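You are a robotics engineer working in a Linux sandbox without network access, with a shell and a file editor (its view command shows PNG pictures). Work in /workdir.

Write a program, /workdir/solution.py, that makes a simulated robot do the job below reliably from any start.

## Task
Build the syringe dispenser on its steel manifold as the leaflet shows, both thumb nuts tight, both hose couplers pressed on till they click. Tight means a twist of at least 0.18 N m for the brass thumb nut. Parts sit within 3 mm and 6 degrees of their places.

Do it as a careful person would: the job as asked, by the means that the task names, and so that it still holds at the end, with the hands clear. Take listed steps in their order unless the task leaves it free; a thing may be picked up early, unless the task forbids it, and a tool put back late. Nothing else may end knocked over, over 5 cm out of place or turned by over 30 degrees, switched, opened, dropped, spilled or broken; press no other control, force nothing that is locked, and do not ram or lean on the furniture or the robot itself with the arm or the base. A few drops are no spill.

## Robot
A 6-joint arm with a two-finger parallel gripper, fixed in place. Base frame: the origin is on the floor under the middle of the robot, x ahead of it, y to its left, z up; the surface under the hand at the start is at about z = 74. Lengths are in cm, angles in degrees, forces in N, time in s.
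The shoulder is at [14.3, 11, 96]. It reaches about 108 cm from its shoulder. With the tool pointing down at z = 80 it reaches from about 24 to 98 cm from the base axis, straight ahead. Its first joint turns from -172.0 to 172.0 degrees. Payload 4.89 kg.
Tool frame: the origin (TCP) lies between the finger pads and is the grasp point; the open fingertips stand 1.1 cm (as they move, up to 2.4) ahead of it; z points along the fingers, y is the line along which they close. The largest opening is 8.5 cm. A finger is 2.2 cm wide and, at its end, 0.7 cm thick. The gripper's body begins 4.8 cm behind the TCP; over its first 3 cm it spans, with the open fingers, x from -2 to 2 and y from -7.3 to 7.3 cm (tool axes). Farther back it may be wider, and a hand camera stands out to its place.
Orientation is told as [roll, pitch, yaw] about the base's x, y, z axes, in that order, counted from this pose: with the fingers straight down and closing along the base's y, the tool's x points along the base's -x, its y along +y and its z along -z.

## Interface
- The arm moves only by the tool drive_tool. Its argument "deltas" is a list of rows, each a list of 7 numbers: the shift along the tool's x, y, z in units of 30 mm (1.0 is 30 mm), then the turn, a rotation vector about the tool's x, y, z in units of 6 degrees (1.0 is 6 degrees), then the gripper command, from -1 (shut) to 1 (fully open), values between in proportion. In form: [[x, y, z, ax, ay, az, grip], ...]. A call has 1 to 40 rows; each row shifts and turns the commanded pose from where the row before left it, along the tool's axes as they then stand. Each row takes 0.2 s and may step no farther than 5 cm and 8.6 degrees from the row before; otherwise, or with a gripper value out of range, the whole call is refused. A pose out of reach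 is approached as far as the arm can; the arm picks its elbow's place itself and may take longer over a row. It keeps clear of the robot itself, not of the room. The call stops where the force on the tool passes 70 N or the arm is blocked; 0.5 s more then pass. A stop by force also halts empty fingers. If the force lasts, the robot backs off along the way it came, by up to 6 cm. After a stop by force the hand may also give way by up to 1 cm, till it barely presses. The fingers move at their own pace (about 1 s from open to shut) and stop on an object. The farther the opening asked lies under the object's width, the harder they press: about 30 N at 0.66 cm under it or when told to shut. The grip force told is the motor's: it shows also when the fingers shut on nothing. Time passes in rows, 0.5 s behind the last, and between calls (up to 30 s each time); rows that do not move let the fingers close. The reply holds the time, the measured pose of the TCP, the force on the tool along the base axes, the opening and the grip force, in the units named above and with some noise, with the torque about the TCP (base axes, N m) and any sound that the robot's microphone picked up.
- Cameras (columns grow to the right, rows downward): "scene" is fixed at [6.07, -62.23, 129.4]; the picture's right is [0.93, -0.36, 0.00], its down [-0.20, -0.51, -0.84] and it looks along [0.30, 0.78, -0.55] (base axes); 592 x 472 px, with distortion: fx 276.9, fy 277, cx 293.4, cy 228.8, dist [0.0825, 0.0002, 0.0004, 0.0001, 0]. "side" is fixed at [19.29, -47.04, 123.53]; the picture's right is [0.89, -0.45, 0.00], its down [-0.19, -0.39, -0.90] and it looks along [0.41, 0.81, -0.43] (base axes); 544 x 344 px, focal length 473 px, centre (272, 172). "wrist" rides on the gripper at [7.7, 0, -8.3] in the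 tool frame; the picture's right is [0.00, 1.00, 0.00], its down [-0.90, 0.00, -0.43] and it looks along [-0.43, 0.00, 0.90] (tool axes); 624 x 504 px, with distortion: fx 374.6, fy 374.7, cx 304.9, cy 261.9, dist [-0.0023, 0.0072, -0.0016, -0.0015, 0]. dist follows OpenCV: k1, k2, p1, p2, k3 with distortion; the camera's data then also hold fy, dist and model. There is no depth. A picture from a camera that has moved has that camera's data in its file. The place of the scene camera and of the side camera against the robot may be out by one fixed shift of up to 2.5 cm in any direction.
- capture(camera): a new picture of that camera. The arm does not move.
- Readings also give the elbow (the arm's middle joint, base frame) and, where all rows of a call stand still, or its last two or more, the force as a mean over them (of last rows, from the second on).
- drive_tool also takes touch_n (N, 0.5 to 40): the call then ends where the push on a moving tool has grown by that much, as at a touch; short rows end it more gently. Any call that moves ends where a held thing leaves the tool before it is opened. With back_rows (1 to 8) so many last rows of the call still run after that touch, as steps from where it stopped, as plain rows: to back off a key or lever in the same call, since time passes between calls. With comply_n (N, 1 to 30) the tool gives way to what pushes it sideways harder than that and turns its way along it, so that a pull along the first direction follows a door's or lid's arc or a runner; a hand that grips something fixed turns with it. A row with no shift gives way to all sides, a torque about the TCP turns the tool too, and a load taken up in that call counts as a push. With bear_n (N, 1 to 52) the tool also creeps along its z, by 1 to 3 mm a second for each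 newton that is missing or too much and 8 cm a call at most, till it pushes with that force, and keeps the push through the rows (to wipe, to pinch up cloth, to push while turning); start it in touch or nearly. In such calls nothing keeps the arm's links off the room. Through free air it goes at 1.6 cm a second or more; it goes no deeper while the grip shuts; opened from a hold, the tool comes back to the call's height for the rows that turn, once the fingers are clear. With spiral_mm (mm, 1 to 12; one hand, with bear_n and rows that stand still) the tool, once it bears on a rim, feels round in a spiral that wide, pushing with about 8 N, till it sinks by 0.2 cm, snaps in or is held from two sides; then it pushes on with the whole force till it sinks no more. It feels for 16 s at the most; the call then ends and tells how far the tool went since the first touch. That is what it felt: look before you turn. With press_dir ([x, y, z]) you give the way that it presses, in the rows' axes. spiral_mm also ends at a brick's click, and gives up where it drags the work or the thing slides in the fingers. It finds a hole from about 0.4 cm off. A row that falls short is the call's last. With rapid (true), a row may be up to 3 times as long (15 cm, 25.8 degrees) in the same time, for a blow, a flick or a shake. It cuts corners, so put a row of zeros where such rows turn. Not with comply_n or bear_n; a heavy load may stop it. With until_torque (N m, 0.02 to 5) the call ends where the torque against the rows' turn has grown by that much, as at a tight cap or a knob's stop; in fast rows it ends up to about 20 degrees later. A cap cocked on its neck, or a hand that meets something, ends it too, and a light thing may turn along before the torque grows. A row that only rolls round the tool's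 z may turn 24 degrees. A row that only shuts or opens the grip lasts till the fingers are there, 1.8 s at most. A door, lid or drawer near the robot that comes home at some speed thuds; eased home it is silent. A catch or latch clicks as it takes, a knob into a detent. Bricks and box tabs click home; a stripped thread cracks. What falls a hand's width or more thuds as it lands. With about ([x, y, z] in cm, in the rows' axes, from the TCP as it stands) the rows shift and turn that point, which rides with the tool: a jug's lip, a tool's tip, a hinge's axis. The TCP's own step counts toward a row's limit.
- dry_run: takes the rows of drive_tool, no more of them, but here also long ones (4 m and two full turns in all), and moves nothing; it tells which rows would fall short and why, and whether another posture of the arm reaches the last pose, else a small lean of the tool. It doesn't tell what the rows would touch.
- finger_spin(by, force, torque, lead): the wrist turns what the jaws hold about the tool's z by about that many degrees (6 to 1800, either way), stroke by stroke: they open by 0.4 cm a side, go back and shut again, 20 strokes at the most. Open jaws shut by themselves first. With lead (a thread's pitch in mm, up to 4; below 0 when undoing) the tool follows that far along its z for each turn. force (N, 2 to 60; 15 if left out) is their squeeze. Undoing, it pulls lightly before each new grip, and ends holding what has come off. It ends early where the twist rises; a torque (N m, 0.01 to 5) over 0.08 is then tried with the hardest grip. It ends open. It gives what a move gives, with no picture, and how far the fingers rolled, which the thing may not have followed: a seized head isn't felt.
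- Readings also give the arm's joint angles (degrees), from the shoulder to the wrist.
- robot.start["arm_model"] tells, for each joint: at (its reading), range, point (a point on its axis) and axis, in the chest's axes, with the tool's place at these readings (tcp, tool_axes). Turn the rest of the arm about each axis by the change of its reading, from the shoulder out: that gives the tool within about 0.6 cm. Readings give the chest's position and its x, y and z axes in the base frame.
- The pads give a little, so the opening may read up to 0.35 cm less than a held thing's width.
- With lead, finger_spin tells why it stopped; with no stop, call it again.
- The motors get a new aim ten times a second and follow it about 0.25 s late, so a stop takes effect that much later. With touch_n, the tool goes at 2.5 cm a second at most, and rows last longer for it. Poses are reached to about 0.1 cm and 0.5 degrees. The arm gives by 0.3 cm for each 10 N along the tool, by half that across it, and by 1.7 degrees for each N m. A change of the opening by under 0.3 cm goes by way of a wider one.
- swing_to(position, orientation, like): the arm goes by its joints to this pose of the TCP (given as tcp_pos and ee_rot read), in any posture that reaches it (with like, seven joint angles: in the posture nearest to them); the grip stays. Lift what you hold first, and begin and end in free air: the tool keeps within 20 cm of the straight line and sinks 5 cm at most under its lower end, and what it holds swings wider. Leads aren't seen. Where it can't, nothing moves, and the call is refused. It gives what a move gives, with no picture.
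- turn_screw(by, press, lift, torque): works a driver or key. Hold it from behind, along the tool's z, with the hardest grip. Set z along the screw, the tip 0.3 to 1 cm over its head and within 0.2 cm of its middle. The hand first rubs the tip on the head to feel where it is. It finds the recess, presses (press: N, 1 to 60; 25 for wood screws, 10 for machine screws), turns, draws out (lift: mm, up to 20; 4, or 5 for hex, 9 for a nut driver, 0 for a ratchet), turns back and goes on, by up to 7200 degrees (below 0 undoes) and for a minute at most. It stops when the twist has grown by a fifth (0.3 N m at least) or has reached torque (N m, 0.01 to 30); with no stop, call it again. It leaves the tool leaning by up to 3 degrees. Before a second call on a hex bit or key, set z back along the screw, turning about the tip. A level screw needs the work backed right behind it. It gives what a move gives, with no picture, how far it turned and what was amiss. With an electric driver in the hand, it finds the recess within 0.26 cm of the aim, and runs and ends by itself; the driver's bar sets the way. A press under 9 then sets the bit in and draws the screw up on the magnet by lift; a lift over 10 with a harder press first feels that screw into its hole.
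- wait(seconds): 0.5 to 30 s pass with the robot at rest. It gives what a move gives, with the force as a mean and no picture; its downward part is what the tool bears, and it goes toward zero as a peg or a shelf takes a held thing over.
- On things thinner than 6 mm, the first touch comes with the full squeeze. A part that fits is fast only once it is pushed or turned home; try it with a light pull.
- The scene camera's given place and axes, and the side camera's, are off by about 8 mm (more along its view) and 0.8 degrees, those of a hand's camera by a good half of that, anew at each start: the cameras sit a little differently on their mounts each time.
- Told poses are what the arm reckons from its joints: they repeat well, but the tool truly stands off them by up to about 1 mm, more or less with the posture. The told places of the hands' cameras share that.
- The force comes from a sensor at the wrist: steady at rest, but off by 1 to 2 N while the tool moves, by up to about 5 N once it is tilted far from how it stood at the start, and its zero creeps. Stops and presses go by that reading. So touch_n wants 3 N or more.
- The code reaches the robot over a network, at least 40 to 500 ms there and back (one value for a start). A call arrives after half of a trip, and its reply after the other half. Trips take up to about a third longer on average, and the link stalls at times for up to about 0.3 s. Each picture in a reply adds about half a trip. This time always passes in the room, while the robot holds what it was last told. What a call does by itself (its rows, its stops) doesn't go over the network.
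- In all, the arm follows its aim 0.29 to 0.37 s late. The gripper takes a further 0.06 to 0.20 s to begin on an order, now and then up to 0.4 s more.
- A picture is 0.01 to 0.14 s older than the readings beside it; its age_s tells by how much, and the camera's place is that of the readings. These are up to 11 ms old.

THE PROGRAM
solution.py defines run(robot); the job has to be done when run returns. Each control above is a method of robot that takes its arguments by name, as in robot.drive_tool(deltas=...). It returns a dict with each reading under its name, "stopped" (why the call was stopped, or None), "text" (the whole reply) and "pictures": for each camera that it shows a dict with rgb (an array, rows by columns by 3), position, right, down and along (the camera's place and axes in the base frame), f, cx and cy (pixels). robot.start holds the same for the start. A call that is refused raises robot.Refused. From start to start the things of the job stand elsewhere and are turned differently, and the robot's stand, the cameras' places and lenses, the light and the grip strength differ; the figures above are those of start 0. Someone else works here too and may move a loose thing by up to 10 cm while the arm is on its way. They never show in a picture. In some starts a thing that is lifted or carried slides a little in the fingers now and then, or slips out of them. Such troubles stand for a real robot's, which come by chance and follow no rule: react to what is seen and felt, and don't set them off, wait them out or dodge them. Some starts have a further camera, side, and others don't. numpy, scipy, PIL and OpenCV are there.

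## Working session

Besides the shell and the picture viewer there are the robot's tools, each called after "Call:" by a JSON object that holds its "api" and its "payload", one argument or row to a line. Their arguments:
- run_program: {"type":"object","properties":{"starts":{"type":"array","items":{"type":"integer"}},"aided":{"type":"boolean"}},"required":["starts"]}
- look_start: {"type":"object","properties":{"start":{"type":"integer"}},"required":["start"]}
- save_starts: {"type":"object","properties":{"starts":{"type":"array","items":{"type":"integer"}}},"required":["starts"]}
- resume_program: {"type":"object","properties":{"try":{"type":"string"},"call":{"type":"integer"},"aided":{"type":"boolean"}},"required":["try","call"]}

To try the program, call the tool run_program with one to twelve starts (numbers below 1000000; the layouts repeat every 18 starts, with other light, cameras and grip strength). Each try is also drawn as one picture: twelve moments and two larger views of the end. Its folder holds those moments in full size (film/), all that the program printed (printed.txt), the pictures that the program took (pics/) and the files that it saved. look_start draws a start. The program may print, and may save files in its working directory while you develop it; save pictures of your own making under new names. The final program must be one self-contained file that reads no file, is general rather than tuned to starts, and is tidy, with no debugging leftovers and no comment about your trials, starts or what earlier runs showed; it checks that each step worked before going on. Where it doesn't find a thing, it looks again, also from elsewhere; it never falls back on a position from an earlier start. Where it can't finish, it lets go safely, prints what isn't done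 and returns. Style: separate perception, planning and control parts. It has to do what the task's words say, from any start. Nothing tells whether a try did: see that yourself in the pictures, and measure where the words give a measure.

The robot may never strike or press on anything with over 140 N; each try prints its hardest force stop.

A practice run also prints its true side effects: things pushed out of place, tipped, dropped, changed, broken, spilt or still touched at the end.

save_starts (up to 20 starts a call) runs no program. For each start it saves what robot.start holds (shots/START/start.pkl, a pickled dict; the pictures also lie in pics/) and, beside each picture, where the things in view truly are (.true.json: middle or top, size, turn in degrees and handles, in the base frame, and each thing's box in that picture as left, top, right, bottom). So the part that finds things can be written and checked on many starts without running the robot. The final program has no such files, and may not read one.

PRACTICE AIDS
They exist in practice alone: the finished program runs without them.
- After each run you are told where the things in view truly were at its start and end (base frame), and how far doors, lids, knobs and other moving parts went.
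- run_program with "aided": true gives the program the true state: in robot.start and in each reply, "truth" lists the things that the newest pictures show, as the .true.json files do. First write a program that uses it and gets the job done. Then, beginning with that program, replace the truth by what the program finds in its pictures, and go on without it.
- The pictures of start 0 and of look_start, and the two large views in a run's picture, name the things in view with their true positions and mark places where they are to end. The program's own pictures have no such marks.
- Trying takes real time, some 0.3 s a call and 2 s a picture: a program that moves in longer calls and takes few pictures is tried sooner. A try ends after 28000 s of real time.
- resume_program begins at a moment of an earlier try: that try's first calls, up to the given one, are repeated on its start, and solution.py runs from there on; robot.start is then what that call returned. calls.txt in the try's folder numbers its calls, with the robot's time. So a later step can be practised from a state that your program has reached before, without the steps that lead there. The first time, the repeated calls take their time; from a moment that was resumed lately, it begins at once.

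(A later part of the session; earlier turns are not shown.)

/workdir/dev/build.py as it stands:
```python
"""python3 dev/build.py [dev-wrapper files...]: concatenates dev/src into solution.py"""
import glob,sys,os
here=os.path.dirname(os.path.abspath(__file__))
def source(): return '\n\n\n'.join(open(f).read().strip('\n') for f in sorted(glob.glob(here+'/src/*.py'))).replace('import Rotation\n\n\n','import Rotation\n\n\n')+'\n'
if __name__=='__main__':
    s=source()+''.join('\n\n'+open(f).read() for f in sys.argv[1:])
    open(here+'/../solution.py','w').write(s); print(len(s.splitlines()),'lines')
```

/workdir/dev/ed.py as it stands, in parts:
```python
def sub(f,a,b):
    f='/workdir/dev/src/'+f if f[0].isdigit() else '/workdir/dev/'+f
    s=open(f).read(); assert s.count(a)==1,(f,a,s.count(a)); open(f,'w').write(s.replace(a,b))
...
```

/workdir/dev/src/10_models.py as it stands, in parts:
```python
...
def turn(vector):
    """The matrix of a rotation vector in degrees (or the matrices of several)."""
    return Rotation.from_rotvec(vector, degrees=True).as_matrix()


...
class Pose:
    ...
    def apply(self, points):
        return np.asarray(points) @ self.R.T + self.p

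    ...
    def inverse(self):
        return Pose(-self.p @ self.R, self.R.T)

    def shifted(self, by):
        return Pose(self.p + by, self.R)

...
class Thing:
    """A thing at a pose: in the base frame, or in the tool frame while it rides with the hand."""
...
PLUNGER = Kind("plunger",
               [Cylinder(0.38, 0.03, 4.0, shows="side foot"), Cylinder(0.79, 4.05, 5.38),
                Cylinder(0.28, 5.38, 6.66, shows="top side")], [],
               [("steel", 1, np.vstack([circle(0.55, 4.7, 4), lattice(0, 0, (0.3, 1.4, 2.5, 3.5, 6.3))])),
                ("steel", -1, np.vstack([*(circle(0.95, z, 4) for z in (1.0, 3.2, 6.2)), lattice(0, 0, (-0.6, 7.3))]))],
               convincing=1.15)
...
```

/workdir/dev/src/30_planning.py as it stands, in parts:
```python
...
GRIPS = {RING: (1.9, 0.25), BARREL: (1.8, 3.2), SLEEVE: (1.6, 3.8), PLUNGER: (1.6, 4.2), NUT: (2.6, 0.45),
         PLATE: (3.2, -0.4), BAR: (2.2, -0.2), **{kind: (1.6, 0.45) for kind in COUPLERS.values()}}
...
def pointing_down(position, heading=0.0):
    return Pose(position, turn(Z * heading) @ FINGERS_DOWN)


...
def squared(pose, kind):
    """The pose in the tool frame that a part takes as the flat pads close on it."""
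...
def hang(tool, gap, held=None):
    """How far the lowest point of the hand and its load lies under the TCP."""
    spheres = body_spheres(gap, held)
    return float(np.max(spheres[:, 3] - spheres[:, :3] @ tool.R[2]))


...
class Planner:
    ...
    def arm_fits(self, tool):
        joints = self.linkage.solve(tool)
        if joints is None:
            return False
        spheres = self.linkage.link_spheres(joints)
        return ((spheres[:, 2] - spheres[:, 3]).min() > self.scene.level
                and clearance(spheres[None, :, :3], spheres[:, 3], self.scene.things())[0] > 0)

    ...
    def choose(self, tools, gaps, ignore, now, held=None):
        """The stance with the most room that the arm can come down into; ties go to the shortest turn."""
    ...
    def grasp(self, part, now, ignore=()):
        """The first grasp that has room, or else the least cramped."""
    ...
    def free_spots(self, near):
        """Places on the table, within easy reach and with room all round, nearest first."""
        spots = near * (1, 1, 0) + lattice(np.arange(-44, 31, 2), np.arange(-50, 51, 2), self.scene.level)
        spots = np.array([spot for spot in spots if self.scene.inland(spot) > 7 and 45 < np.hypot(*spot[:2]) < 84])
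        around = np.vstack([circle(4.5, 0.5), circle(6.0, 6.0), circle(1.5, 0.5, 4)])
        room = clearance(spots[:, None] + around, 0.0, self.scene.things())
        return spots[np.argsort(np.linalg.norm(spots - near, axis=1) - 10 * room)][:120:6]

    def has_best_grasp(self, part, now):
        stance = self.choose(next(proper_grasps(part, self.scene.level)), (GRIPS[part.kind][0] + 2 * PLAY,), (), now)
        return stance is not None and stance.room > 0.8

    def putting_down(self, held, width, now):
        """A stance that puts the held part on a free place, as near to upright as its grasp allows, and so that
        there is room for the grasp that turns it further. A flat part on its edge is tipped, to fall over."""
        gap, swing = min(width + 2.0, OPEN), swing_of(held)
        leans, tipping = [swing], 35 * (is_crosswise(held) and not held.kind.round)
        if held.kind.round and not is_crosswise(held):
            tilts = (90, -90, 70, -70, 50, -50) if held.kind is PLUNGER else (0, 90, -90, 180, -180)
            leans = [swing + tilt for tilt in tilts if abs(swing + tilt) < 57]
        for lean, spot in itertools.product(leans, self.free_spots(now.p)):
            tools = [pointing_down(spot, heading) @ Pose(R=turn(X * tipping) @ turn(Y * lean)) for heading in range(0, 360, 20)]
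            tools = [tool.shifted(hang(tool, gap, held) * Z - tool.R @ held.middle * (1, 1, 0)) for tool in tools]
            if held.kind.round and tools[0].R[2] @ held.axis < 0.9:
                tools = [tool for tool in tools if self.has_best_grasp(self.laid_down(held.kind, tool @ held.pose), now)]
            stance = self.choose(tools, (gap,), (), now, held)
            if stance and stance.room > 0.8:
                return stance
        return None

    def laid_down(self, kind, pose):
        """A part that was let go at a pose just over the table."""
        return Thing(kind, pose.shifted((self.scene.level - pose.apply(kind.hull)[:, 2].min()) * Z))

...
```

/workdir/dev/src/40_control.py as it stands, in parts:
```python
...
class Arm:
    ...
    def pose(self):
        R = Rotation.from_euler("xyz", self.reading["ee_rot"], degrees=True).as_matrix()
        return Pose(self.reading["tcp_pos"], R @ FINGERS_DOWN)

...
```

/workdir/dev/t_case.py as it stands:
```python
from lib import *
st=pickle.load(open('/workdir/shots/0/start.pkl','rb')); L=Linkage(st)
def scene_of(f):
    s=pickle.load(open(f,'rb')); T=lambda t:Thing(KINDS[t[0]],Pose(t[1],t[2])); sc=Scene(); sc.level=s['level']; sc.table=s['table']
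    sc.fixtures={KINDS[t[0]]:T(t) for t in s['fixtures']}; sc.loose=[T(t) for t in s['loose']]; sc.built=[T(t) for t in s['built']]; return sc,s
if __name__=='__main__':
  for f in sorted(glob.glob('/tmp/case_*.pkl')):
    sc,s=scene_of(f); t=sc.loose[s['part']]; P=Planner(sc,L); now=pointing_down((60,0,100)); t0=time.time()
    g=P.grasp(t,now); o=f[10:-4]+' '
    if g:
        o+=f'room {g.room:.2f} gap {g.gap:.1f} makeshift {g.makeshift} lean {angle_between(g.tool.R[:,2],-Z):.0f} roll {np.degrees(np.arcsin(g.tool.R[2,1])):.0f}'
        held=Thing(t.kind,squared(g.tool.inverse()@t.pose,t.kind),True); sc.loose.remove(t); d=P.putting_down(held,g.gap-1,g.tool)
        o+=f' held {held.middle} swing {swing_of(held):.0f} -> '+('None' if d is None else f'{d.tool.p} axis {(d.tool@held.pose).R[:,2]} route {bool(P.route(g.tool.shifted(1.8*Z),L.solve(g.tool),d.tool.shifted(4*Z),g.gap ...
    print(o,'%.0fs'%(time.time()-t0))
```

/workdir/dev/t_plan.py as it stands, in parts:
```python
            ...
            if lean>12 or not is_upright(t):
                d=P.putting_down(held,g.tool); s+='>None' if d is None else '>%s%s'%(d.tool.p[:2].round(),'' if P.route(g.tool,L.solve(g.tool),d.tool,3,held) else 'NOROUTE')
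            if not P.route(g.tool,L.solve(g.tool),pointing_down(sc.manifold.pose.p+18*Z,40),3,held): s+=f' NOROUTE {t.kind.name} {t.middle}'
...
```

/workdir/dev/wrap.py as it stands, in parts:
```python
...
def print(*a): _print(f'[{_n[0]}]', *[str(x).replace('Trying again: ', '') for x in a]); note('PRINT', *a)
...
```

```bash
cd /workdir/dev; cat ed.py; cat lib.py | head -70; python3 t_case.py
```

```text
def sub(f,a,b):
    f='/workdir/dev/src/'+f if f[0].isdigit() else '/workdir/dev/'+f
    s=open(f).read(); assert s.count(a)==1,(f,a,s.count(a)); open(f,'w').write(s.replace(a,b))
def span(f,a,b,new):
    f='/workdir/dev/src/'+f if f[0].isdigit() else '/workdir/dev/'+f
    s=open(f).read(); assert s.count(a)==1,(f,a,s.count(a)); i=s.index(a); j=s.index(b,i) if b else len(s); open(f,'w').write(s[:i]+new+s[j:])
import build,pickle,glob,time,sys,os
for _f in sorted(glob.glob(build.here+'/src/*.py')): exec(compile(open(_f).read(),_f,'exec'))
np.set_printoptions(precision=2,suppress=True,linewidth=170)
cv2.setNumThreads(1)
RUNS=sorted(glob.glob('/workdir/runs/00[89]_*'))
def tool_of(l): return Pose(l['tcp_pos'],Rotation.from_euler('xyz',l['ee_rot'],degrees=True).as_matrix()@FINGERS_DOWN)
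def load(run,names):
    cam=None;V={}
    for n in names:
        d=pickle.load(open(f'{run}/{n}.pkl','rb')); c=d['pictures']['wrist']
        cam=cam or Camera(c,tool_of(d['last'])); V[n]=View(c,cam,d['last']['finger_gap'])
    cam.table_tint=table_tint(list(V.values())[:4])
    return cam,V
def truth(run): return pickle.load(open(run+'/truth.pkl','rb'))
def yaw_of(t): return np.degrees(np.arctan2(t.pose.R[1,0],t.pose.R[0,0]))
def draw(view,things,others=(),crop=None,size=(400,323),pad=10):
    uv=np.vstack([Outline(view,t,others).pixels for t in things]+[np.zeros((0,2))])
    im=view.rgb[...,::-1].astype('u1'); lo=np.zeros(2,int)
    if crop and len(uv):
        lo=(uv.min(0)-pad).clip(0).astype(int); hi=(uv.max(0)+pad).astype(int); im=im[lo[1]:hi[1],lo[0]:hi[0]]
    k=min(size[0]/im.shape[1],size[1]/im.shape[0]); im=cv2.resize(im,None,fx=k,fy=k,interpolation=cv2.INTER_CUBIC)
    for q in (uv-lo+.5)*k-.5: cv2.circle(im,(int(round(q[0])),int(round(q[1]))),1 if k>1.2 else 0,(0,255,0),-1)
    im=im[:size[1],:size[0]]
    return cv2.copyMakeBorder(im,0,size[1]-im.shape[0],0,size[0]-im.shape[1],0)
def sheet(f,tiles,c):
    tiles=list(tiles)
    while len(tiles)%c: tiles.append(0*tiles[0])
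    cv2.imwrite(f,np.vstack([np.hstack(tiles[i:i+c]) for i in range(0,len(tiles),c)]))
def load_cal(run,names):
    cam,V=load(run,names); c=pickle.load(open('/workdir/dev/cal.pkl','rb'))[run]; cam.pose=Pose(c[0],c[1]); return cam,V,Thing(MANIFOLD,Pose(c[2],c[3]))
def true_things(run):
    K={'seal ring':RING,'amber barrel':BARREL,'plunger':PLUNGER,'clamp plate':PLATE,'drive bar':BAR,'spacer sleeve':SLEEVE,'brass thumb nut':NUT}
    out=[]
    for t in truth(run):
        k=K.get(t['name'])
        if k and not t['tilt']: out.append(Thing(k,Pose([*t['centre'][:2],t['foot_top_z'][0]-.08],turn(Z*t['yaw']))))
    return out
KINDS={k.name:k for k in [MANIFOLD,RACK,BOARD,REST,LEAFLET,*Scene.LOOSE]}
def saved_scene(tag): return [Thing(KINDS[n],Pose(p,R)) for n,p,R in pickle.load(open(f'/tmp/scene_{tag}.pkl','rb')) if n!='table']
def run_of(tag): return [r for r in RUNS if r.endswith(f'start{tag}')][0]
ALL='o0 o1 o2 o3 c0 c1 c2 c3 s0 s1 s2 s3 s4 s5 s6 s7'.split()
import json
def picture(run,n):
    f=f'/workdir/runs/{run}/pics/{n:03d}_wrist'; c=json.load(open(f+'.json')); c['rgb']=cv2.imread(f+'.png')[...,::-1]; return c
def replay(run,n,views=None):
    s=pickle.load(open(f'/workdir/runs/{run}/s{n:03d}.pkl','rb'))
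    T=lambda t,r=False:Thing(KINDS[t[0]],Pose(t[1],Rotation.from_matrix(t[2]).as_matrix()),r)
    cam=Camera.__new__(Camera); cam.pose=Pose(*s['cam']); cam.told=Pose(*s['told']); cam.table_tint=s['tint']
    sc=Scene(); sc.level=s['level']; sc.table=s['table']; sc.fixtures={KINDS[t[0]]:T(t) for t in s['fixtures']}; sc.loose=[T(t) for t in s['loose']]; sc.built=[T(t) for t in s['built']]
    held=s['held'] and T(s['held'],True)
    return sc,View(picture(run,n),cam,float(np.clip(s['reading']['finger_gap'],0,OPEN)),held),held
def loglines(run):
    n=0
    for l in open(f'/workdir/runs/{run}/log.txt'):
        if l[:1].isdigit(): n=int(l.split()[0])
        yield n,l.strip()
def note(*a): pass
@functools.lru_cache(None)
def _pics(run):
    caps=[n for n,l in loglines(run) if l.endswith(' capture') and l[:1].isdigit()]
    files=sorted(glob.glob(f'/workdir/runs/{run}/pics/*_wrist.png'),key=lambda f:int(os.path.basename(f).split('_')[0]))
    return dict(zip(caps,files[len(files)-len(caps):]))
def picture(run,n):
    f=_pics(run)[n][:-4]; c=json.load(open(f+'.json')); c['rgb']=cv2.imread(f+'.png')[...,::-1]; return c
def surveys(run):
    """(call, capture numbers) of each survey in a run."""
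    out=[];caps=[]
    for n,l in loglines(run):
        if l[:1].isdigit() and l.endswith(' capture'): caps.append(n)
        elif l.startswith('# survey'): out.append((n,caps[-12 if not out else -10:])); caps=[]
1010_plunger room 0.21 gap 2.2 makeshift True lean 27 roll -27 held [1.38 0.   0.89] swing 33 -> None 1s
1011_bar room 2.62 gap 2.4 makeshift True lean 0 roll -0 held [0.   0.   1.94] swing 0 -> [45.18 18.9  77.07] axis [ 0.81 -0.14  0.57] route True 0s
1012_plate room 0.27 gap 3.9 makeshift True lean 0 roll 0 held [-2.6   0.    2.14] swing 0 -> [58.84 -1.03 76.35] axis [0. 0. 1.] route True 0s
1012_plunger room 0.96 gap 8.0 makeshift True lean 21 roll 5 held [-0.58  0.    1.59] swing 0 -> [57.69  5.16 76.29] axis [-0.34  0.94 -0.  ] route True 1s
1014_plunger room 0.38 gap 2.2 makeshift True lean 0 roll -0 held [0.54 0.   2.09] swing 83 -> [ 73.14 -29.65  76.87] axis [-0.94  0.34 -0.  ] route True 1s
1015_bar room 0.72 gap 3.6 makeshift True lean 4 roll -4 held [-1.77  0.    1.6 ] swing 16 -> [55.25 14.9  76.38] axis [0. 0. 1.] route True 0s
1015_plate room 0.26 gap 4.6 makeshift True lean 0 roll 0 held [-0.7   0.    1.84] swing -0 -> [72.53  1.26 75.99] axis [0. 0. 1.] route True 0s
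1016_plate room 1.20 gap 4.6 makeshift True lean 6 roll 6 held [0.7  0.   1.84] swing -7 -> [ 61.82 -13.89  76.09] axis [-0. -0.  1.] route True 0s
1018_ring room 0.22 gap 3.3 makeshift True lean 0 roll 0 held [-0.7   0.    2.13] swing 0 -> [61.23 16.03 76.54] axis [0. 0. 1.] route True 2s
1019_barrel room 0.78 gap 3.2 makeshift True lean 34 roll 34 held [-0.95  0.    1.67] swing -44 -> [49.32 -1.57 77.65] axis [0. 0. 1.] route True 1s
1025_plunger room 0.62 gap 3.0 makeshift True lean 8 roll -8 held [0.06 0.   2.71] swing 39 -> None 3s
1025_sleeve room 1.24 gap 3.0 makeshift True lean 0 roll -0 held [-3.7   0.    1.93] swing 90 -> [55.49 43.63 76.69] axis [-1. -0. -0.] route True 1s
```

```bash
cd /workdir/dev; cat > t_tmp.py <<'E'
from t_case import *
f='/tmp/case_1025_plunger.pkl'
sc,s=scene_of(f); t=sc.loose[s['part']]; P=Planner(sc,L); now=pointing_down((60,0,100))
g=P.grasp(t,now); held=Thing(t.kind,squared(g.tool.inverse()@t.pose,t.kind),True); sc.loose.remove(t)
print(held.pose.p, held.axis, t.axis)
gap=3.6
for lean in (-57,-51,-45,-40,-30,-20,0,20,39,50,57):
    spot=P.free_spots(g.tool.p)[0]
    tools = [pointing_down(spot, heading) @ Pose(R= turn(Y * lean)) for heading in range(0, 360, 20)]
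    tools = [tool.shifted(hang(tool, gap, held) * Z - tool.R @ held.middle * (1, 1, 0)) for tool in tools]
    low=(tools[0]@held.pose).apply(PLUNGER.hull)[:,2].min()-sc.level
    print(lean,'axis',(tools[0]@held.pose).R[:,2],'low',round(low,2),'fits',sum(P.arm_fits(t) for t in tools),'look',sum(P.has_best_grasp(P.laid_down(held.kind,t@held.pose),now) for t in tools), P.choose(tools,(gap,),(),now,held))
E
python3 t_tmp.py
```

```text
[-2.06 -0.    5.3 ] [ 0.63  0.   -0.77] [-0.35  0.54  0.77]
-57 axis [-0.99  0.   -0.11] low 1.18 fits 11 look 2 None
-51 axis [-1.    0.   -0.01] low 0.03 fits 14 look 2 None
-45 axis [-1.   0.   0.1] low 0.35 fits 14 look 2 Stance(tool=<lib.Pose object at 0x7f7659689bb0>, gap=3.6, room=np.float64(1.1220675180100463), makeshift=False)
-40 axis [-0.98  0.    0.19] low 0.28 fits 16 look 6 Stance(tool=<lib.Pose object at 0x7f7659689b50>, gap=3.6, room=np.float64(1.8960865323872285), makeshift=False)
-30 axis [-0.94  0.    0.35] low 0.17 fits 17 look 9 Stance(tool=<lib.Pose object at 0x7f7659689e50>, gap=3.6, room=np.float64(3.0), makeshift=False)
-20 axis [-0.86  0.    0.51] low 0.07 fits 17 look 12 Stance(tool=<lib.Pose object at 0x7f7659689df0>, gap=3.6, room=np.float64(3.0), makeshift=False)
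0 axis [-0.63  0.    0.77] low -0.05 fits 17 look 12 Stance(tool=<lib.Pose object at 0x7f7659689eb0>, gap=3.6, room=np.float64(2.819360286583025), makeshift=False)
20 axis [-0.33  0.    0.94] low -0.08 fits 17 look 12 Stance(tool=<lib.Pose object at 0x7f7659689fd0>, gap=3.6, room=np.float64(2.998168692267811), makeshift=False)
39 axis [-0.01  0.    1.  ] low -0.0 fits 17 look 18 Stance(tool=<lib.Pose object at 0x7f765968a6f0>, gap=3.6, room=np.float64(3.0), makeshift=False)
50 axis [0.19 0.   0.98] low -0.05 fits 15 look 12 Stance(tool=<lib.Pose object at 0x7f76596a37d0>, gap=3.6, room=np.float64(2.3959562168733317), makeshift=False)
57 axis [0.3  0.   0.95] low -0.07 fits 13 look 12 Stance(tool=<lib.Pose object at 0x7f765968a4b0>, gap=3.6, room=np.float64(1.4676053658342276), makeshift=False)
```

```bash
cd /workdir/dev; python3 - <<'E'
from ed import *
sub('30_planning.py','tilts = (90, -90) if held.kind is PLUNGER else','tilts = (90, -90, 70, -70, 50, -50) if held.kind is PLUNGER else')
sub('t_plan.py','d=P.putting_down(held,g.tool)','d=P.putting_down(held,GRIPS[t.kind][0],g.tool)')
E
python3 t_case.py | grep plunger; python3 t_plan.py
```

```text
1010_plunger room 0.21 gap 2.2 makeshift True lean 27 roll -27 held [1.38 0.   0.89] swing 33 -> [79.85  8.25 77.1 ] axis [ 0.47 -0.81  0.34] route True 1s
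1012_plunger room 0.96 gap 8.0 makeshift True lean 21 roll 5 held [-0.58  0.    1.59] swing 0 -> [57.69  5.16 76.29] axis [-0.34  0.94 -0.  ] route True 1s
1014_plunger room 0.38 gap 2.2 makeshift True lean 0 roll -0 held [0.54 0.   2.09] swing 83 -> [ 73.14 -29.65  76.87] axis [-0.94  0.34 -0.  ] route True 1s
1025_plunger room 0.62 gap 3.0 makeshift True lean 8 roll -8 held [0.06 0.   2.71] swing 39 -> [67.61 11.83 77.98] axis [-0.72  0.6   0.34] route True 3s
724 [-37.18 -11.12 107.46  96.44  90.09 -37.17] [  7.05  12.99 106.3  119.28  89.99 106.86]
0  barrel(L):0.90/1.4/47>[51. 59.] barrel:3.00/1.4/20>[54. 63.] ring:3.00/1.4/20>[53. 65.] 5s
1  4s
2  barrel(L):0.45/0.7/47>[62. 48.] barrel:2.44/1.4/20>[62. 50.] 4s
5  barrel(L):2.11/1.4/0>[47. 28.] 4s
201  4s
202  nut:2.21/1.4/10 4s
204  4s
205  sleeve:2.71/1.4/10 barrel:1.77/1.4/10 barrel:1.42/1.4/30>[65. 53.] nut:1.59/1.4/20>[64. 54.] ring:1.26/1.4/10 6s
206  sleeve:2.71/1.4/10 ring:1.05/1.4/30>[69. 38.] 5s
207  barrel:3.00/1.4/20>[63. 43.] barrel(L):0.88/1.4/47>[63. 43.] ring:1.09/1.4/30>[62. 43.] 5s
208  sleeve:2.72/1.4/10 barrel:1.05/1.4/10 barrel:2.03/1.4/30>[71. 43.] 6s
209  4s
210  barrel:3.00/1.4/10 4s
211  barrel:2.72/1.4/10 4s
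212  barrel(L):1.62/1.4/0>[53. 22.] barrel(L):1.27/1.4/0>[58. 60.] 4s
214  barrel:1.44/1.4/10 barrel:3.00/1.4/30>[64. 46.] barrel:1.22/1.4/10 ring:3.00/1.4/10 5s
```

```bash
cd /workdir; python3 dev/build.py dev/wrap.py dev/drill.py; rm -rf /tmp/src_017; cp -r dev/src /tmp/src_017; python3 -c "import ast;ast.parse(open('solution.py').read())"
```

```text
2102 lines
```

Call:
{"api": "run_program", "payload": {
  "starts": [1026,1027,1028,1030,1031,1034,1035,1038,1039,1040],
  "aided": true
}}

```text
start 1026: the program ran to its end; ended at 2057 s after 872 calls; force stops 0; side effects: none; picture: runs/017_start1026/film.png
truly, at the start (base frame, cm): dispenser manifold middle [70.1, 20.9, 79.6], turned 179.0 degrees; seal ring middle [63.3, 75.0, 74.5], turned 61.0 degrees; amber barrel middle [74.7, 65.2, 77.2], turned 121.0 degrees; plunger middle [75.2, 8.9, 77.8], turned -96.0 degrees; seal ring middle [47.4, 51.4, 74.5], turned 65.0 degrees; amber barrel middle [79.4, 38.7, 77.2], turned -16.0 degrees; plunger middle [74.6, 4.4, 77.8], turned -96.0 degrees; seal ring middle [56.4, 29.2, 74.5], turned 107.0 degrees; amber barrel middle [52.2, 49.5, 74.9], turned -113.0 degrees; plunger middle [74.1, -0.2, 77.8], turned -96.0 degrees; seal ring middle [53.0, 15.0, 74.5], turned -27.0 degrees; amber barrel middle [60.8, 54.6, 77.2], turned 147.0 degrees; plunger middle [73.6, -4.8, 77.8], turned -96.0 degrees; clamp plate middle [64.9, 4.4, 75.9], turned -78.0 degrees; drive bar middle [58.0, 2.9, 76.1], turned -78.0 degrees; spacer sleeve middle [70.1, 45.7, 78.5], turned -100.0 degrees
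truly, at the end (base frame, cm): dispenser manifold middle [70.1, 20.9, 79.6], turned 179.0 degrees; seal ring middle [68.2, 20.0, 77.1], turned 69.0 degrees; amber barrel middle [68.3, 20.0, 80.7], turned 121.0 degrees; plunger middle [64.7, 20.1, 83.2], turned -46.0 degrees; seal ring middle [64.7, 20.0, 77.1], turned 55.0 degrees; amber barrel middle [75.5, 19.9, 80.7], turned -38.0 degrees; plunger middle [71.9, 19.9, 83.2], turned -98.0 degrees; seal ring middle [71.9, 19.9, 77.1], turned 138.0 degrees; amber barrel middle [64.7, 20.1, 80.7], turned -38.0 degrees; plunger middle [68.3, 20.0, 83.2], turned -98.0 degrees; seal ring middle [75.5, 19.8, 77.1], turned -30.0 degrees; amber barrel middle [71.9, 19.9, 80.7], turned 136.0 degrees; plunger middle [75.5, 19.8, 83.2], turned -99.0 degrees; clamp plate middle [70.1, 19.9, 83.5], turned -1.0 degrees; drive bar middle [70.1, 20.0, 85.8], turned -1.0 degrees; spacer sleeve middle [79.1, 19.8, 79.9], turned -102.0 degrees
[71] DRILL coupler.
[128] the fingers did not close on the seal ring.
[203] DRILL ring.
[261] the seal ring is not in the fingers.
[452] DRILL barrel.
[524] DRILL sleeve.
[598] DRILL nut.
[718] DRILL plunger.
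[872] The dispenser is built.

start 1027: the program ran to its end; ended at 3122 s after 1143 calls; force stops 0; side effects: none; picture: runs/017_start1027/film.png
truly, at the start (base frame, cm): dispenser manifold middle [59.9, -34.6, 79.6], turned 71.0 degrees; seal ring middle [42.4, -12.8, 74.5], turned -164.0 degrees; amber barrel middle [50.8, 4.8, 77.2], turned -130.0 degrees; plunger middle [66.1, -51.9, 77.8], turned -96.0 degrees; seal ring middle [70.5, -39.6, 74.5], turned -119.0 degrees; amber barrel middle [51.1, -0.6, 77.2], turned 88.0 degrees; plunger middle [65.7, -56.5, 77.8], turned -96.0 degrees; seal ring middle [80.7, 5.8, 74.5], turned 153.0 degrees; amber barrel middle [80.3, 8.4, 77.2], turned -89.0 degrees; plunger middle [65.2, -61.1, 77.8], turned -96.0 degrees; seal ring middle [48.8, -22.2, 74.5], turned 82.0 degrees; amber barrel middle [53.6, -5.0, 78.3], turned 131.0 degrees; plunger middle [64.8, -65.7, 77.8], turned -96.0 degrees; clamp plate middle [46.8, -55.7, 75.9], turned -79.0 degrees; drive bar middle [40.0, -57.0, 76.1], turned -79.0 degrees; spacer sleeve middle [52.9, -15.6, 78.5], turned -83.0 degrees
truly, at the end (base frame, cm): dispenser manifold middle [59.9, -34.6, 79.6], turned 71.0 degrees; seal ring middle [59.5, -32.6, 77.1], turned -170.0 degrees; amber barrel middle [58.4, -36.0, 80.7], turned -140.0 degrees; plunger middle [56.9, -41.0, 77.3], turned -104.0 degrees; amber barrel middle [57.2, -39.4, 80.7], turned 40.0 degrees; plunger middle [58.4, -36.0, 83.2], turned -85.0 degrees; seal ring middle [60.8, -29.2, 77.1], turned 113.0 degrees; amber barrel middle [59.6, -32.6, 80.7], turned -98.0 degrees; plunger middle [57.2, -39.4, 83.2], turned -55.0 degrees; seal ring middle [58.3, -36.0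, 77.1], turned 87.0 degrees; amber barrel middle [60.7, -29.2, 80.7], turned -28.0 degrees; plunger middle [59.6, -32.5, 83.2], turned -83.0 degrees; clamp plate middle [59.0, -34.2, 83.5], turned -109.0 degrees; drive bar middle [48.3, -34.4, 74.5], turned -100.0 degrees; spacer sleeve middle [61.9, -25.8, 79.9], turned -42.0 degrees; spacer sleeve middle [56.1, -42.8, 79.9], turned -83.0 degrees
[72] DRILL coupler.
[188] the fingers did not close on the seal ring.
[263] DRILL ring.
[316] DRILL barrel.
[470] DRILL sleeve.
[521] DRILL plate.
[572] DRILL nut.
[690] DRILL plunger.
[777] no plunger was found.
[804] the plunger is not where it was.
[831] the plunger is not where it was.
[852] no plunger was found.
[879] the plunger is not where it was.
[906] the plunger is not where it was.
[927] no plunger was found.
[927] LOST the plunger could not be put on
[954] DRILL bar.
[1008] the drive bar did not find its way on.
[1016] the drive bar did not find its way on.
[1058] the drive bar did not find its way on.
[1066] the drive bar did not find its way on.
[1108] the drive bar did not find its way on.
[1116] the drive bar did not find its way on.
[1116] LOST the drive bar could not be put on
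[1143] The dispenser is built.

start 1028: the program ran to its end; ended at 1852 s after 814 calls; force stops 0; side effects: none; picture: runs/017_start1028/film.png
truly, at the start (base frame, cm): dispenser manifold middle [71.3, 20.4, 79.6], turned -90.0 degrees; seal ring middle [63.3, 17.4, 74.5], turned -79.0 degrees; amber barrel middle [52.4, 43.7, 77.2], turned -163.0 degrees; plunger middle [72.6, 0.4, 77.8], turned -78.0 degrees; seal ring middle [64.8, 56.4, 74.5], turned 176.0 degrees; amber barrel middle [50.8, 37.7, 77.2], turned -142.0 degrees; plunger middle [73.5, -4.1, 77.8], turned -78.0 degrees; seal ring middle [51.0, 15.8, 74.5], turned -126.0 degrees; amber barrel middle [66.3, 38.7, 74.9], turned 87.0 degrees; plunger middle [74.5, -8.6, 77.8], turned -78.0 degrees; seal ring middle [58.9, 31.6, 74.5], turned 177.0 degrees; amber barrel middle [80.2, 57.6, 77.2], turned -56.0 degrees; plunger middle [75.4, -13.1, 77.8], turned -78.0 degrees; clamp plate middle [57.5, 1.9, 75.9], turned -59.0 degrees; drive bar middle [51.5, -1.7, 76.1], turned -59.0 degrees; spacer sleeve middle [72.8, 40.4, 78.5], turned -90.0 degrees
truly, at the end (base frame, cm): dispenser manifold middle [71.3, 20.4, 79.6], turned -91.0 degrees; seal ring middle [72.4, 25.8, 77.1], turned -110.0 degrees; amber barrel middle [72.4, 25.8, 80.7], turned -133.0 degrees; plunger middle [72.3, 25.9, 83.2], turned -78.0 degrees; seal ring middle [72.3, 15.0, 77.1], turned 175.0 degrees; amber barrel middle [72.3, 18.6, 80.7], turned -66.0 degrees; plunger middle [72.4, 22.2, 83.2], turned -78.0 degrees; seal ring middle [72.3, 18.5, 77.1], turned -126.0 degrees; amber barrel middle [72.2, 15.0, 80.7], turned -6.0 degrees; plunger middle [72.2, 15.0, 83.2], turned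 -2.0 degrees; seal ring middle [72.3, 22.2, 77.1], turned 175.0 degrees; amber barrel middle [72.3, 22.2, 80.7], turned -48.0 degrees; plunger middle [72.3, 18.6, 83.2], turned -59.0 degrees; clamp plate middle [72.3, 20.4, 83.5], turned -90.0 degrees; drive bar middle [72.3, 20.4, 85.8], turned -91.0 degrees; spacer sleeve middle [72.4, 29.4, 79.9], turned -91.0 degrees
[71] DRILL coupler.
[258] DRILL barrel.
[482] DRILL plate.
[577] DRILL nut.
[704] DRILL plunger.
[814] The dispenser is built.

start 1030: the program ran to its end; ended at 2103 s after 893 calls; force stops 0; side effects: none; picture: runs/017_start1030/film.png
truly, at the start (base frame, cm): dispenser manifold middle [69.3, 7.1, 79.6], turned -70.0 degrees; seal ring middle [49.7, 2.2, 74.5], turned -2.0 degrees; amber barrel middle [65.1, 44.3, 77.2], turned -86.0 degrees; plunger middle [78.3, -8.0, 77.8], turned -94.0 degrees; seal ring middle [49.6, 36.2, 74.5], turned 107.0 degrees; amber barrel middle [51.4, 35.6, 77.2], turned -82.0 degrees; plunger middle [78.0, -12.5, 77.8], turned -94.0 degrees; seal ring middle [59.9, 55.1, 74.5], turned 9.0 degrees; amber barrel middle [60.6, 29.7, 77.2], turned 124.0 degrees; plunger middle [77.7, -17.1, 77.8], turned -94.0 degrees; seal ring middle [80.4, 18.5, 74.5], turned -91.0 degrees; amber barrel middle [67.1, 51.0, 77.2], turned 31.0 degrees; plunger middle [77.4, -21.7, 77.8], turned -94.0 degrees; clamp plate middle [63.1, -15.8, 75.9], turned -57.0 degrees; drive bar middle [57.2, -19.7, 76.1], turned -57.0 degrees; spacer sleeve middle [69.0, 25.0, 78.5], turned -86.0 degrees
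truly, at the end (base frame, cm): dispenser manifold middle [69.3, 7.1, 79.6], turned -70.0 degrees; seal ring middle [68.4, 12.5, 77.1], turned 48.0 degrees; amber barrel middle [70.9, 5.8, 80.7], turned -85.0 degrees; plunger middle [72.1, 2.5, 83.2], turned 9.0 degrees; seal ring middle [70.8, 5.8, 77.1], turned 116.0 degrees; amber barrel middle [69.6, 9.1, 80.7], turned -92.0 degrees; plunger middle [68.4, 12.5, 83.2], turned -93.0 degrees; seal ring middle [72.1, 2.4, 77.1], turned -9.0 degrees; amber barrel middle [68.4, 12.5, 80.7], turned 125.0 degrees; plunger middle [69.6, 9.1, 83.2], turned -93.0 degrees; seal ring middle [69.6, 9.1, 77.1], turned -120.0 degrees; amber barrel middle [72.2, 2.4, 80.7], turned 33.0 degrees; plunger middle [70.9, 5.8, 83.2], turned -93.0 degrees; clamp plate middle [70.3, 7.4, 83.5], turned -70.0 degrees; drive bar middle [70.2, 7.4, 85.8], turned -70.0 degrees; spacer sleeve middle [67.2, 15.9, 79.9], turned -78.0 degrees
[122] DRILL ring.
[282] DRILL barrel.
[334] DRILL sleeve.
[534] DRILL nut.
[627] DRILL plunger.
[761] the plunger stopped 0.3 cm short of its seat.
[773] the plunger stopped 0.3 cm short of its seat.
[805] the plunger stopped 0.3 cm short of its seat.
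[820] the plunger stopped 0.3 cm short of its seat.
[852] the plunger stopped 0.3 cm short of its seat.
[893] The dispenser is built.

start 1031: the program ran to its end; ended at 1853 s after 808 calls; force stops 0; side effects: none; picture: runs/017_start1031/film.png
truly, at the start (base frame, cm): dispenser manifold middle [56.4, 13.5, 79.6], turned -97.0 degrees; seal ring middle [53.8, 44.7, 74.5], turned -19.0 degrees; amber barrel middle [53.2, 49.0, 77.2], turned -104.0 degrees; plunger middle [64.3, -3.6, 77.8], turned -77.0 degrees; seal ring middle [39.5, 29.8, 74.5], turned 54.0 degrees; amber barrel middle [68.6, 7.8, 77.2], turned -27.0 degrees; plunger middle [65.3, -8.1, 77.8], turned -77.0 degrees; seal ring middle [53.3, 37.0, 74.5], turned 90.0 degrees; amber barrel middle [43.5, 29.1, 75.3], turned 111.0 degrees; plunger middle [66.4, -12.6, 77.8], turned -77.0 degrees; seal ring middle [46.2, 3.9, 74.5], turned 36.0 degrees; amber barrel middle [61.7, 28.2, 77.2], turned -168.0 degrees; plunger middle [67.5, -17.0, 77.8], turned -77.0 degrees; clamp plate middle [56.3, -16.0, 75.9], turned -95.0 degrees; drive bar middle [49.4, -15.4, 76.1], turned -95.0 degrees; spacer sleeve middle [59.5, 33.5, 78.5], turned -90.0 degrees
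truly, at the end (base frame, cm): dispenser manifold middle [56.4, 13.5, 79.6], turned -97.0 degrees; seal ring middle [56.7, 8.0, 77.1], turned -25.0 degrees; amber barrel middle [57.2, 11.5, 80.7], turned -101.0 degrees; plunger middle [58.1, 18.7, 83.2], turned -74.0 degrees; seal ring middle [57.6, 15.1, 77.1], turned 25.0 degrees; amber barrel middle [58.1, 18.7, 80.7], turned -23.0 degrees; plunger middle [57.6, 15.1, 83.2], turned -74.0 degrees; seal ring middle [57.2, 11.5, 77.1], turned 7.0 degrees; amber barrel middle [56.7, 8.0, 80.7], turned 33.0 degrees; plunger middle [56.8, 8.0, 83.2], turned -29.0 degrees; seal ring middle [58.1, 18.7, 77.1], turned 88.0 degrees; amber barrel middle [57.6, 15.1, 80.7], turned -166.0 degrees; plunger middle [57.2, 11.5, 83.2], turned -84.0 degrees; clamp plate middle [57.5, 13.3, 83.5], turned -97.0 degrees; drive bar middle [57.5, 13.3, 85.8], turned -97.0 degrees; spacer sleeve middle [58.4, 22.2, 79.9], turned -60.0 degrees
[43] DRILL coupler.
[152] DRILL ring.
[348] DRILL barrel.
[406] DRILL sleeve.
[477] DRILL plate.
[578] DRILL nut.
[696] DRILL plunger.
[808] The dispenser is built.

start 1034: the program ran to its end; ended at 1974 s after 861 calls; force stops 0; side effects: none; picture: runs/017_start1034/film.png
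truly, at the start (base frame, cm): dispenser manifold middle [73.2, 21.4, 79.6], turned 1.0 degrees; seal ring middle [62.3, 68.6, 74.5], turned -71.0 degrees; amber barrel middle [63.5, 59.4, 77.2], turned -142.0 degrees; plunger middle [78.0, 6.0, 77.8], turned -76.0 degrees; seal ring middle [79.9, 66.6, 74.5], turned -176.0 degrees; amber barrel middle [57.4, 50.1, 77.2], turned 175.0 degrees; plunger middle [79.1, 1.5, 77.8], turned -76.0 degrees; seal ring middle [62.7, 51.5, 74.5], turned 70.0 degrees; amber barrel middle [60.7, 36.4, 77.2], turned 40.0 degrees; plunger middle [80.1, -3.0, 77.8], turned -76.0 degrees; seal ring middle [76.9, 40.9, 74.5], turned -23.0 degrees; amber barrel middle [70.3, 50.0, 77.2], turned -60.0 degrees; plunger middle [81.2, -7.5, 77.8], turned -76.0 degrees; clamp plate middle [67.5, -3.3, 75.9], turned -114.0 degrees; drive bar middle [61.1, -0.4, 76.1], turned -114.0 degrees; spacer sleeve middle [75.9, 49.1, 78.5], turned -89.0 degrees
truly, at the end (base frame, cm): dispenser manifold middle [73.2, 21.4, 79.6], turned 1.0 degrees; seal ring middle [78.5, 22.5, 77.1], turned -68.0 degrees; amber barrel middle [78.6, 22.5, 80.7], turned -142.0 degrees; plunger middle [67.7, 22.4, 83.2], turned -75.0 degrees; seal ring middle [74.9, 22.4, 77.1], turned 100.0 degrees; amber barrel middle [75.0, 22.4, 80.7], turned 169.0 degrees; plunger middle [71.4, 22.4, 83.2], turned -76.0 degrees; seal ring middle [71.4, 22.4, 77.1], turned 71.0 degrees; amber barrel middle [67.8, 22.4, 80.7], turned 43.0 degrees; plunger middle [75.0, 22.4, 83.2], turned -76.0 degrees; seal ring middle [67.8, 22.4, 77.1], turned -51.0 degrees; amber barrel middle [71.4, 22.4, 80.7], turned -60.0 degrees; plunger middle [78.6, 22.5, 83.2], turned -148.0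 degrees; clamp plate middle [73.2, 22.4, 83.5], turned -179.0 degrees; drive bar middle [73.2, 22.4, 85.8], turned -179.0 degrees; spacer sleeve middle [82.2, 22.5, 79.9], turned 48.0 degrees
[43] DRILL coupler.
[191] DRILL ring.
[309] DRILL barrel.
[382] DRILL sleeve.
[489] DRILL plate.
[583] DRILL nut.
[742] DRILL plunger.
[817] DRILL bar.
[861] The dispenser is built.

start 1035: the program ran to its end; ended at 2770 s after 1197 calls; force stops 0; side effects: none; picture: runs/017_start1035/film.png
truly, at the start (base frame, cm): dispenser manifold middle [76.5, 12.6, 79.6], turned -153.0 degrees; seal ring middle [67.3, 50.1, 74.5], turned 47.0 degrees; amber barrel middle [68.2, 25.2, 77.2], turned -153.0 degrees; plunger middle [84.5, 0.6, 77.8], turned -88.0 degrees; seal ring middle [91.1, 53.1, 74.5], turned 101.0 degrees; amber barrel middle [87.6, 23.5, 78.1], turned 112.0 degrees; plunger middle [84.7, -4.0, 77.8], turned -88.0 degrees; seal ring middle [59.0, 12.0, 74.5], turned -5.0 degrees; amber barrel middle [85.0, 51.1, 77.2], turned 38.0 degrees; plunger middle [84.8, -8.6, 77.8], turned -88.0 degrees; seal ring middle [87.4, 23.4, 74.5], turned -163.0 degrees; amber barrel middle [75.3, 52.0, 74.9], turned 5.0 degrees; plunger middle [85.0, -13.2, 77.8], turned -88.0 degrees; clamp plate middle [68.9, -9.7, 75.9], turned -65.0 degrees; drive bar middle [62.5, -12.6, 76.1], turned -65.0 degrees; spacer sleeve middle [74.3, 34.0, 78.5], turned -89.0 degrees
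truly, at the end (base frame, cm): dispenser manifold middle [76.5, 12.6, 79.6], turned -153.0 degrees; seal ring middle [78.6, 12.6, 77.1], turned 76.0 degrees; amber barrel middle [81.7, 14.1, 80.7], turned -157.0 degrees; plunger middle [81.7, 14.1, 83.2], turned -104.0 degrees; seal ring middle [91.2, 53.0, 74.5], turned 97.0 degrees; amber barrel middle [78.6, 12.6, 80.7], turned 148.0 degrees; plunger middle [78.5, 12.6, 83.2], turned -93.0 degrees; seal ring middle [81.7, 14.2, 77.1], turned -5.0 degrees; amber barrel middle [75.4, 11.0, 80.8], turned 58.0 degrees; plunger middle [61.1, 0.9, 74.7], turned -148.0 degrees; seal ring middle [75.4, 10.9, 77.1], turned -167.0 degrees; amber barrel middle [75.3, 52.0, 74.9], turned 5.0 degrees; plunger middle [75.3, 11.0, 83.3], turned -91.0 degrees; clamp plate middle [77.0, 11.7, 83.5], turned -153.0 degrees; drive bar middle [78.6, 6.9, 74.5], turned -160.0 degrees; spacer sleeve middle [68.9, 7.7, 79.9], turned 2.0 degrees
[72] DRILL coupler.
[248] the fingers did not close on the seal ring.
[277] the fingers did not close on the seal ring.
[306] the fingers did not close on the seal ring.
[335] the fingers did not close on the seal ring.
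[364] the fingers did not close on the seal ring.
[393] the fingers did not close on the seal ring.
[422] the fingers did not close on the seal ring.
[422] LOST the seal ring could not be put on
[470] DRILL barrel.
[557] DRILL sleeve.
[605] the spacer sleeve is not in the fingers.
[697] DRILL plate.
[793] DRILL nut.
[931] DRILL plunger.
[984] DRILL bar.
[1031] there is no room to take the drive bar.
[1060] there is no room to take the drive bar.
[1089] there is no room to take the drive bar.
[1118] there is no room to take the drive bar.
[1147] there is no room to take the drive bar.
[1176] there is no room to take the drive bar.
[1176] LOST the drive bar could not be put on
[1197] The dispenser is built.

start 1038: the program ran to its end; ended at 1973 s after 770 calls; force stops 0; side effects: none; picture: runs/017_start1038/film.png
truly, at the start (base frame, cm): dispenser manifold middle [72.8, 17.5, 79.6], turned -102.0 degrees; seal ring middle [49.5, 37.6, 74.5], turned 46.0 degrees; amber barrel middle [54.8, 56.8, 77.2], turned 86.0 degrees; plunger middle [76.5, -3.6, 77.8], turned -82.0 degrees; seal ring middle [64.8, 34.9, 74.5], turned 79.0 degrees; amber barrel middle [60.0, 35.0, 78.1], turned 145.0 degrees; plunger middle [77.1, -8.2, 77.8], turned -82.0 degrees; seal ring middle [60.4, 34.7, 74.5], turned 129.0 degrees; amber barrel middle [81.8, 47.0, 77.2], turned -125.0 degrees; plunger middle [77.7, -12.8, 77.8], turned -82.0 degrees; seal ring middle [59.4, 6.9, 74.5], turned 88.0 degrees; amber barrel middle [53.7, 26.8, 77.2], turned -132.0 degrees; plunger middle [78.3, -17.3, 77.8], turned -82.0 degrees; clamp plate middle [66.4, -10.8, 75.9], turned -87.0 degrees; drive bar middle [59.4, -11.2, 76.1], turned -87.0 degrees;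 spacer sleeve middle [66.5, 41.8, 78.5], turned -73.0 degrees
truly, at the end (base frame, cm): dispenser manifold middle [72.8, 17.5, 79.6], turned -102.0 degrees; seal ring middle [72.7, 12.1, 77.1], turned 105.0 degrees; amber barrel middle [73.4, 15.6, 80.7], turned 83.0 degrees; plunger middle [74.9, 22.6, 83.2], turned -85.0 degrees; seal ring middle [74.2, 19.1, 77.1], turned 96.0 degrees; amber barrel middle [74.9, 22.7, 80.7], turned 143.0 degrees; plunger middle [74.2, 19.1, 83.2], turned -85.0 degrees; seal ring middle [73.5, 15.6, 77.1], turned 125.0 degrees; amber barrel middle [74.2, 19.1, 80.7], turned -75.0 degrees; plunger middle [73.5, 15.6, 83.2], turned -85.0 degrees; seal ring middle [75.0, 22.6, 77.1], turned 86.0 degrees; amber barrel middle [72.7, 12.1, 80.7], turned -115.0 degrees; plunger middle [72.8, 12.1, 83.2], turned -85.0 degrees; clamp plate middle [73.9, 17.4, 83.5], turned -102.0 degrees; drive bar middle [73.8, 17.3, 85.8], turned -102.0 degrees; spacer sleeve middle [75.7, 26.2, 79.9], turned -74.0 degrees
[73] DRILL coupler.
[154] DRILL ring.
[286] DRILL barrel.
[438] DRILL sleeve.
[489] DRILL plate.
[559] DRILL nut.
[726] DRILL bar.
[770] The dispenser is built.

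start 1039: the program ran to its end; ended at 2275 s after 923 calls; force stops 0; side effects: none; picture: runs/017_start1039/film.png
truly, at the start (base frame, cm): dispenser manifold middle [66.3, 27.0, 79.6], turned 73.0 degrees; seal ring middle [50.3, 61.3, 74.5], turned -82.0 degrees; amber barrel middle [70.3, 65.3, 77.2], turned -24.0 degrees; plunger middle [69.6, 6.5, 77.8], turned -92.0 degrees; seal ring middle [47.6, 29.7, 74.5], turned -9.0 degrees; amber barrel middle [74.5, 55.9, 77.2], turned -24.0 degrees; plunger middle [69.4, 1.9, 77.8], turned -92.0 degrees; seal ring middle [49.2, 38.4, 74.5], turned 10.0 degrees; amber barrel middle [57.2, 70.0, 77.2], turned 106.0 degrees; plunger middle [69.3, -2.7, 77.8], turned -92.0 degrees; seal ring middle [56.8, 41.2, 74.5], turned -75.0 degrees; amber barrel middle [74.5, 41.5, 77.2], turned -69.0 degrees; plunger middle [69.1, -7.3, 77.8], turned -92.0 degrees; clamp plate middle [58.8, -1.7, 75.9], turned -112.0 degrees; drive bar middle [52.3, 0.9, 76.1], turned -112.0 degrees; spacer sleeve middle [63.8, 48.1, 78.5], turned -96.0 degrees
truly, at the end (base frame, cm): dispenser manifold middle [66.3, 27.0, 79.6], turned 73.0 degrees; seal ring middle [66.9, 32.4, 77.1], turned -70.0 degrees; amber barrel middle [64.8, 25.6, 80.7], turned 24.0 degrees; plunger middle [63.7, 22.1, 83.2], turned -60.0 degrees; seal ring middle [64.8, 25.6, 77.1], turned -4.0 degrees; amber barrel middle [66.9, 32.4, 80.7], turned -103.0 degrees; plunger middle [66.9, 32.5, 83.2], turned 171.0 degrees; seal ring middle [65.9, 29.0, 77.1], turned 11.0 degrees; amber barrel middle [65.9, 29.0, 80.7], turned 116.0 degrees; plunger middle [64.9, 25.6, 83.2], turned -90.0 degrees; seal ring middle [63.7, 22.1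, 77.1], turned 15.0 degrees; amber barrel middle [63.7, 22.1, 80.7], turned -78.0 degrees; plunger middle [65.9, 29.0, 83.2], turned -89.0 degrees; clamp plate middle [65.4, 27.3, 83.5], turned -108.0 degrees; drive bar middle [65.4, 27.3, 85.8], turned -108.0 degrees; spacer sleeve middle [62.6, 18.8, 79.9], turned -108.0 degrees
[43] DRILL coupler.
[168] the fingers did not close on the seal ring.
[199] DRILL ring.
[359] DRILL barrel.
[458] the barrel is not in the fingers.
[511] DRILL sleeve.
[619] DRILL plate.
[713] DRILL nut.
[791] DRILL plunger.
[923] The dispenser is built.

start 1040: the program ran to its end; ended at 2356 s after 925 calls; force stops 0; side effects: none; picture: runs/017_start1040/film.png
truly, at the start (base frame, cm): dispenser manifold middle [62.9, 11.0, 79.6], turned -107.0 degrees; seal ring middle [44.7, 42.6, 74.5], turned 44.0 degrees; amber barrel middle [68.2, 29.9, 74.9], turned 72.0 degrees; plunger middle [67.4, -5.3, 77.8], turned -103.0 degrees; seal ring middle [41.1, 54.4, 74.5], turned 139.0 degrees; amber barrel middle [74.7, 46.5, 77.2], turned -121.0 degrees; plunger middle [66.3, -9.8, 77.8], turned -103.0 degrees; seal ring middle [61.5, 51.9, 74.5], turned 44.0 degrees; amber barrel middle [46.8, 36.8, 77.2], turned -28.0 degrees; plunger middle [65.3, -14.2, 77.8], turned -103.0 degrees; amber barrel middle [71.3, 46.1, 74.9], turned -53.0 degrees; plunger middle [64.3, -18.7, 77.8], turned -103.0 degrees; clamp plate middle [55.5, -17.3, 75.9], turned -86.0 degrees; drive bar middle [48.5, -17.8, 76.1], turned -86.0 degrees; spacer sleeve middle [55.9, 33.8, 78.5], turned -109.0 degrees; spacer sleeve middle [61.5, 31.8, 78.5], turned -109.0 degrees
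truly, at the end (base frame, cm): dispenser manifold middle [62.9, 11.0, 79.6], turned -107.0 degrees; seal ring middle [64.3, 12.4, 77.1], turned 55.0 degrees; amber barrel middle [63.3, 8.9, 80.8], turned 34.0 degrees; plunger middle [72.3, 1.6, 74.7], turned -95.0 degrees; seal ring middle [58.8, 12.5, 74.9], turned 74.0 degrees; amber barrel middle [65.3, 15.8, 80.8], turned -178.0 degrees; plunger middle [64.4, 12.4, 83.2], turned -91.0 degrees; seal ring middle [63.3, 9.0, 77.1], turned 35.0 degrees; amber barrel middle [64.3, 12.4, 80.7], turned -89.0 degrees; plunger middle [63.2, 8.9, 83.3], turned -83.0 degrees; amber barrel middle [71.3, 46.1, 74.9], turned -53.0 degrees; plunger middle [65.3, 15.8, 83.3], turned -59.0 degrees; clamp plate middle [63.8, 10.7, 83.5], turned -107.0 degrees; drive bar middle [54.1, 20.1, 74.5], turned -100.0 degrees; spacer sleeve middle [61.3, 2.1, 79.9], turned -106.0 degrees; spacer sleeve middle [66.4, 19.3, 79.9], turned -107.0 degrees
[165] DRILL ring.
[192] the seal ring is not where it was.
[219] the seal ring is not where it was.
[246] the seal ring is not where it was.
[273] the seal ring is not where it was.
[300] the seal ring is not where it was.
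[341] the seal ring is not where it was.
[341] LOST the seal ring could not be put on
[368] DRILL barrel.
[646] DRILL plunger.
[748] the drive bar did not find its way on.
[756] the drive bar did not find its way on.
[798] the drive bar did not find its way on.
[806] the drive bar did not find its way on.
[848] the drive bar did not find its way on.
[856] the drive bar did not find its way on.
[898] the drive bar did not find its way on.
[898] LOST the drive bar could not be put on
[925] The dispenser is built.
```

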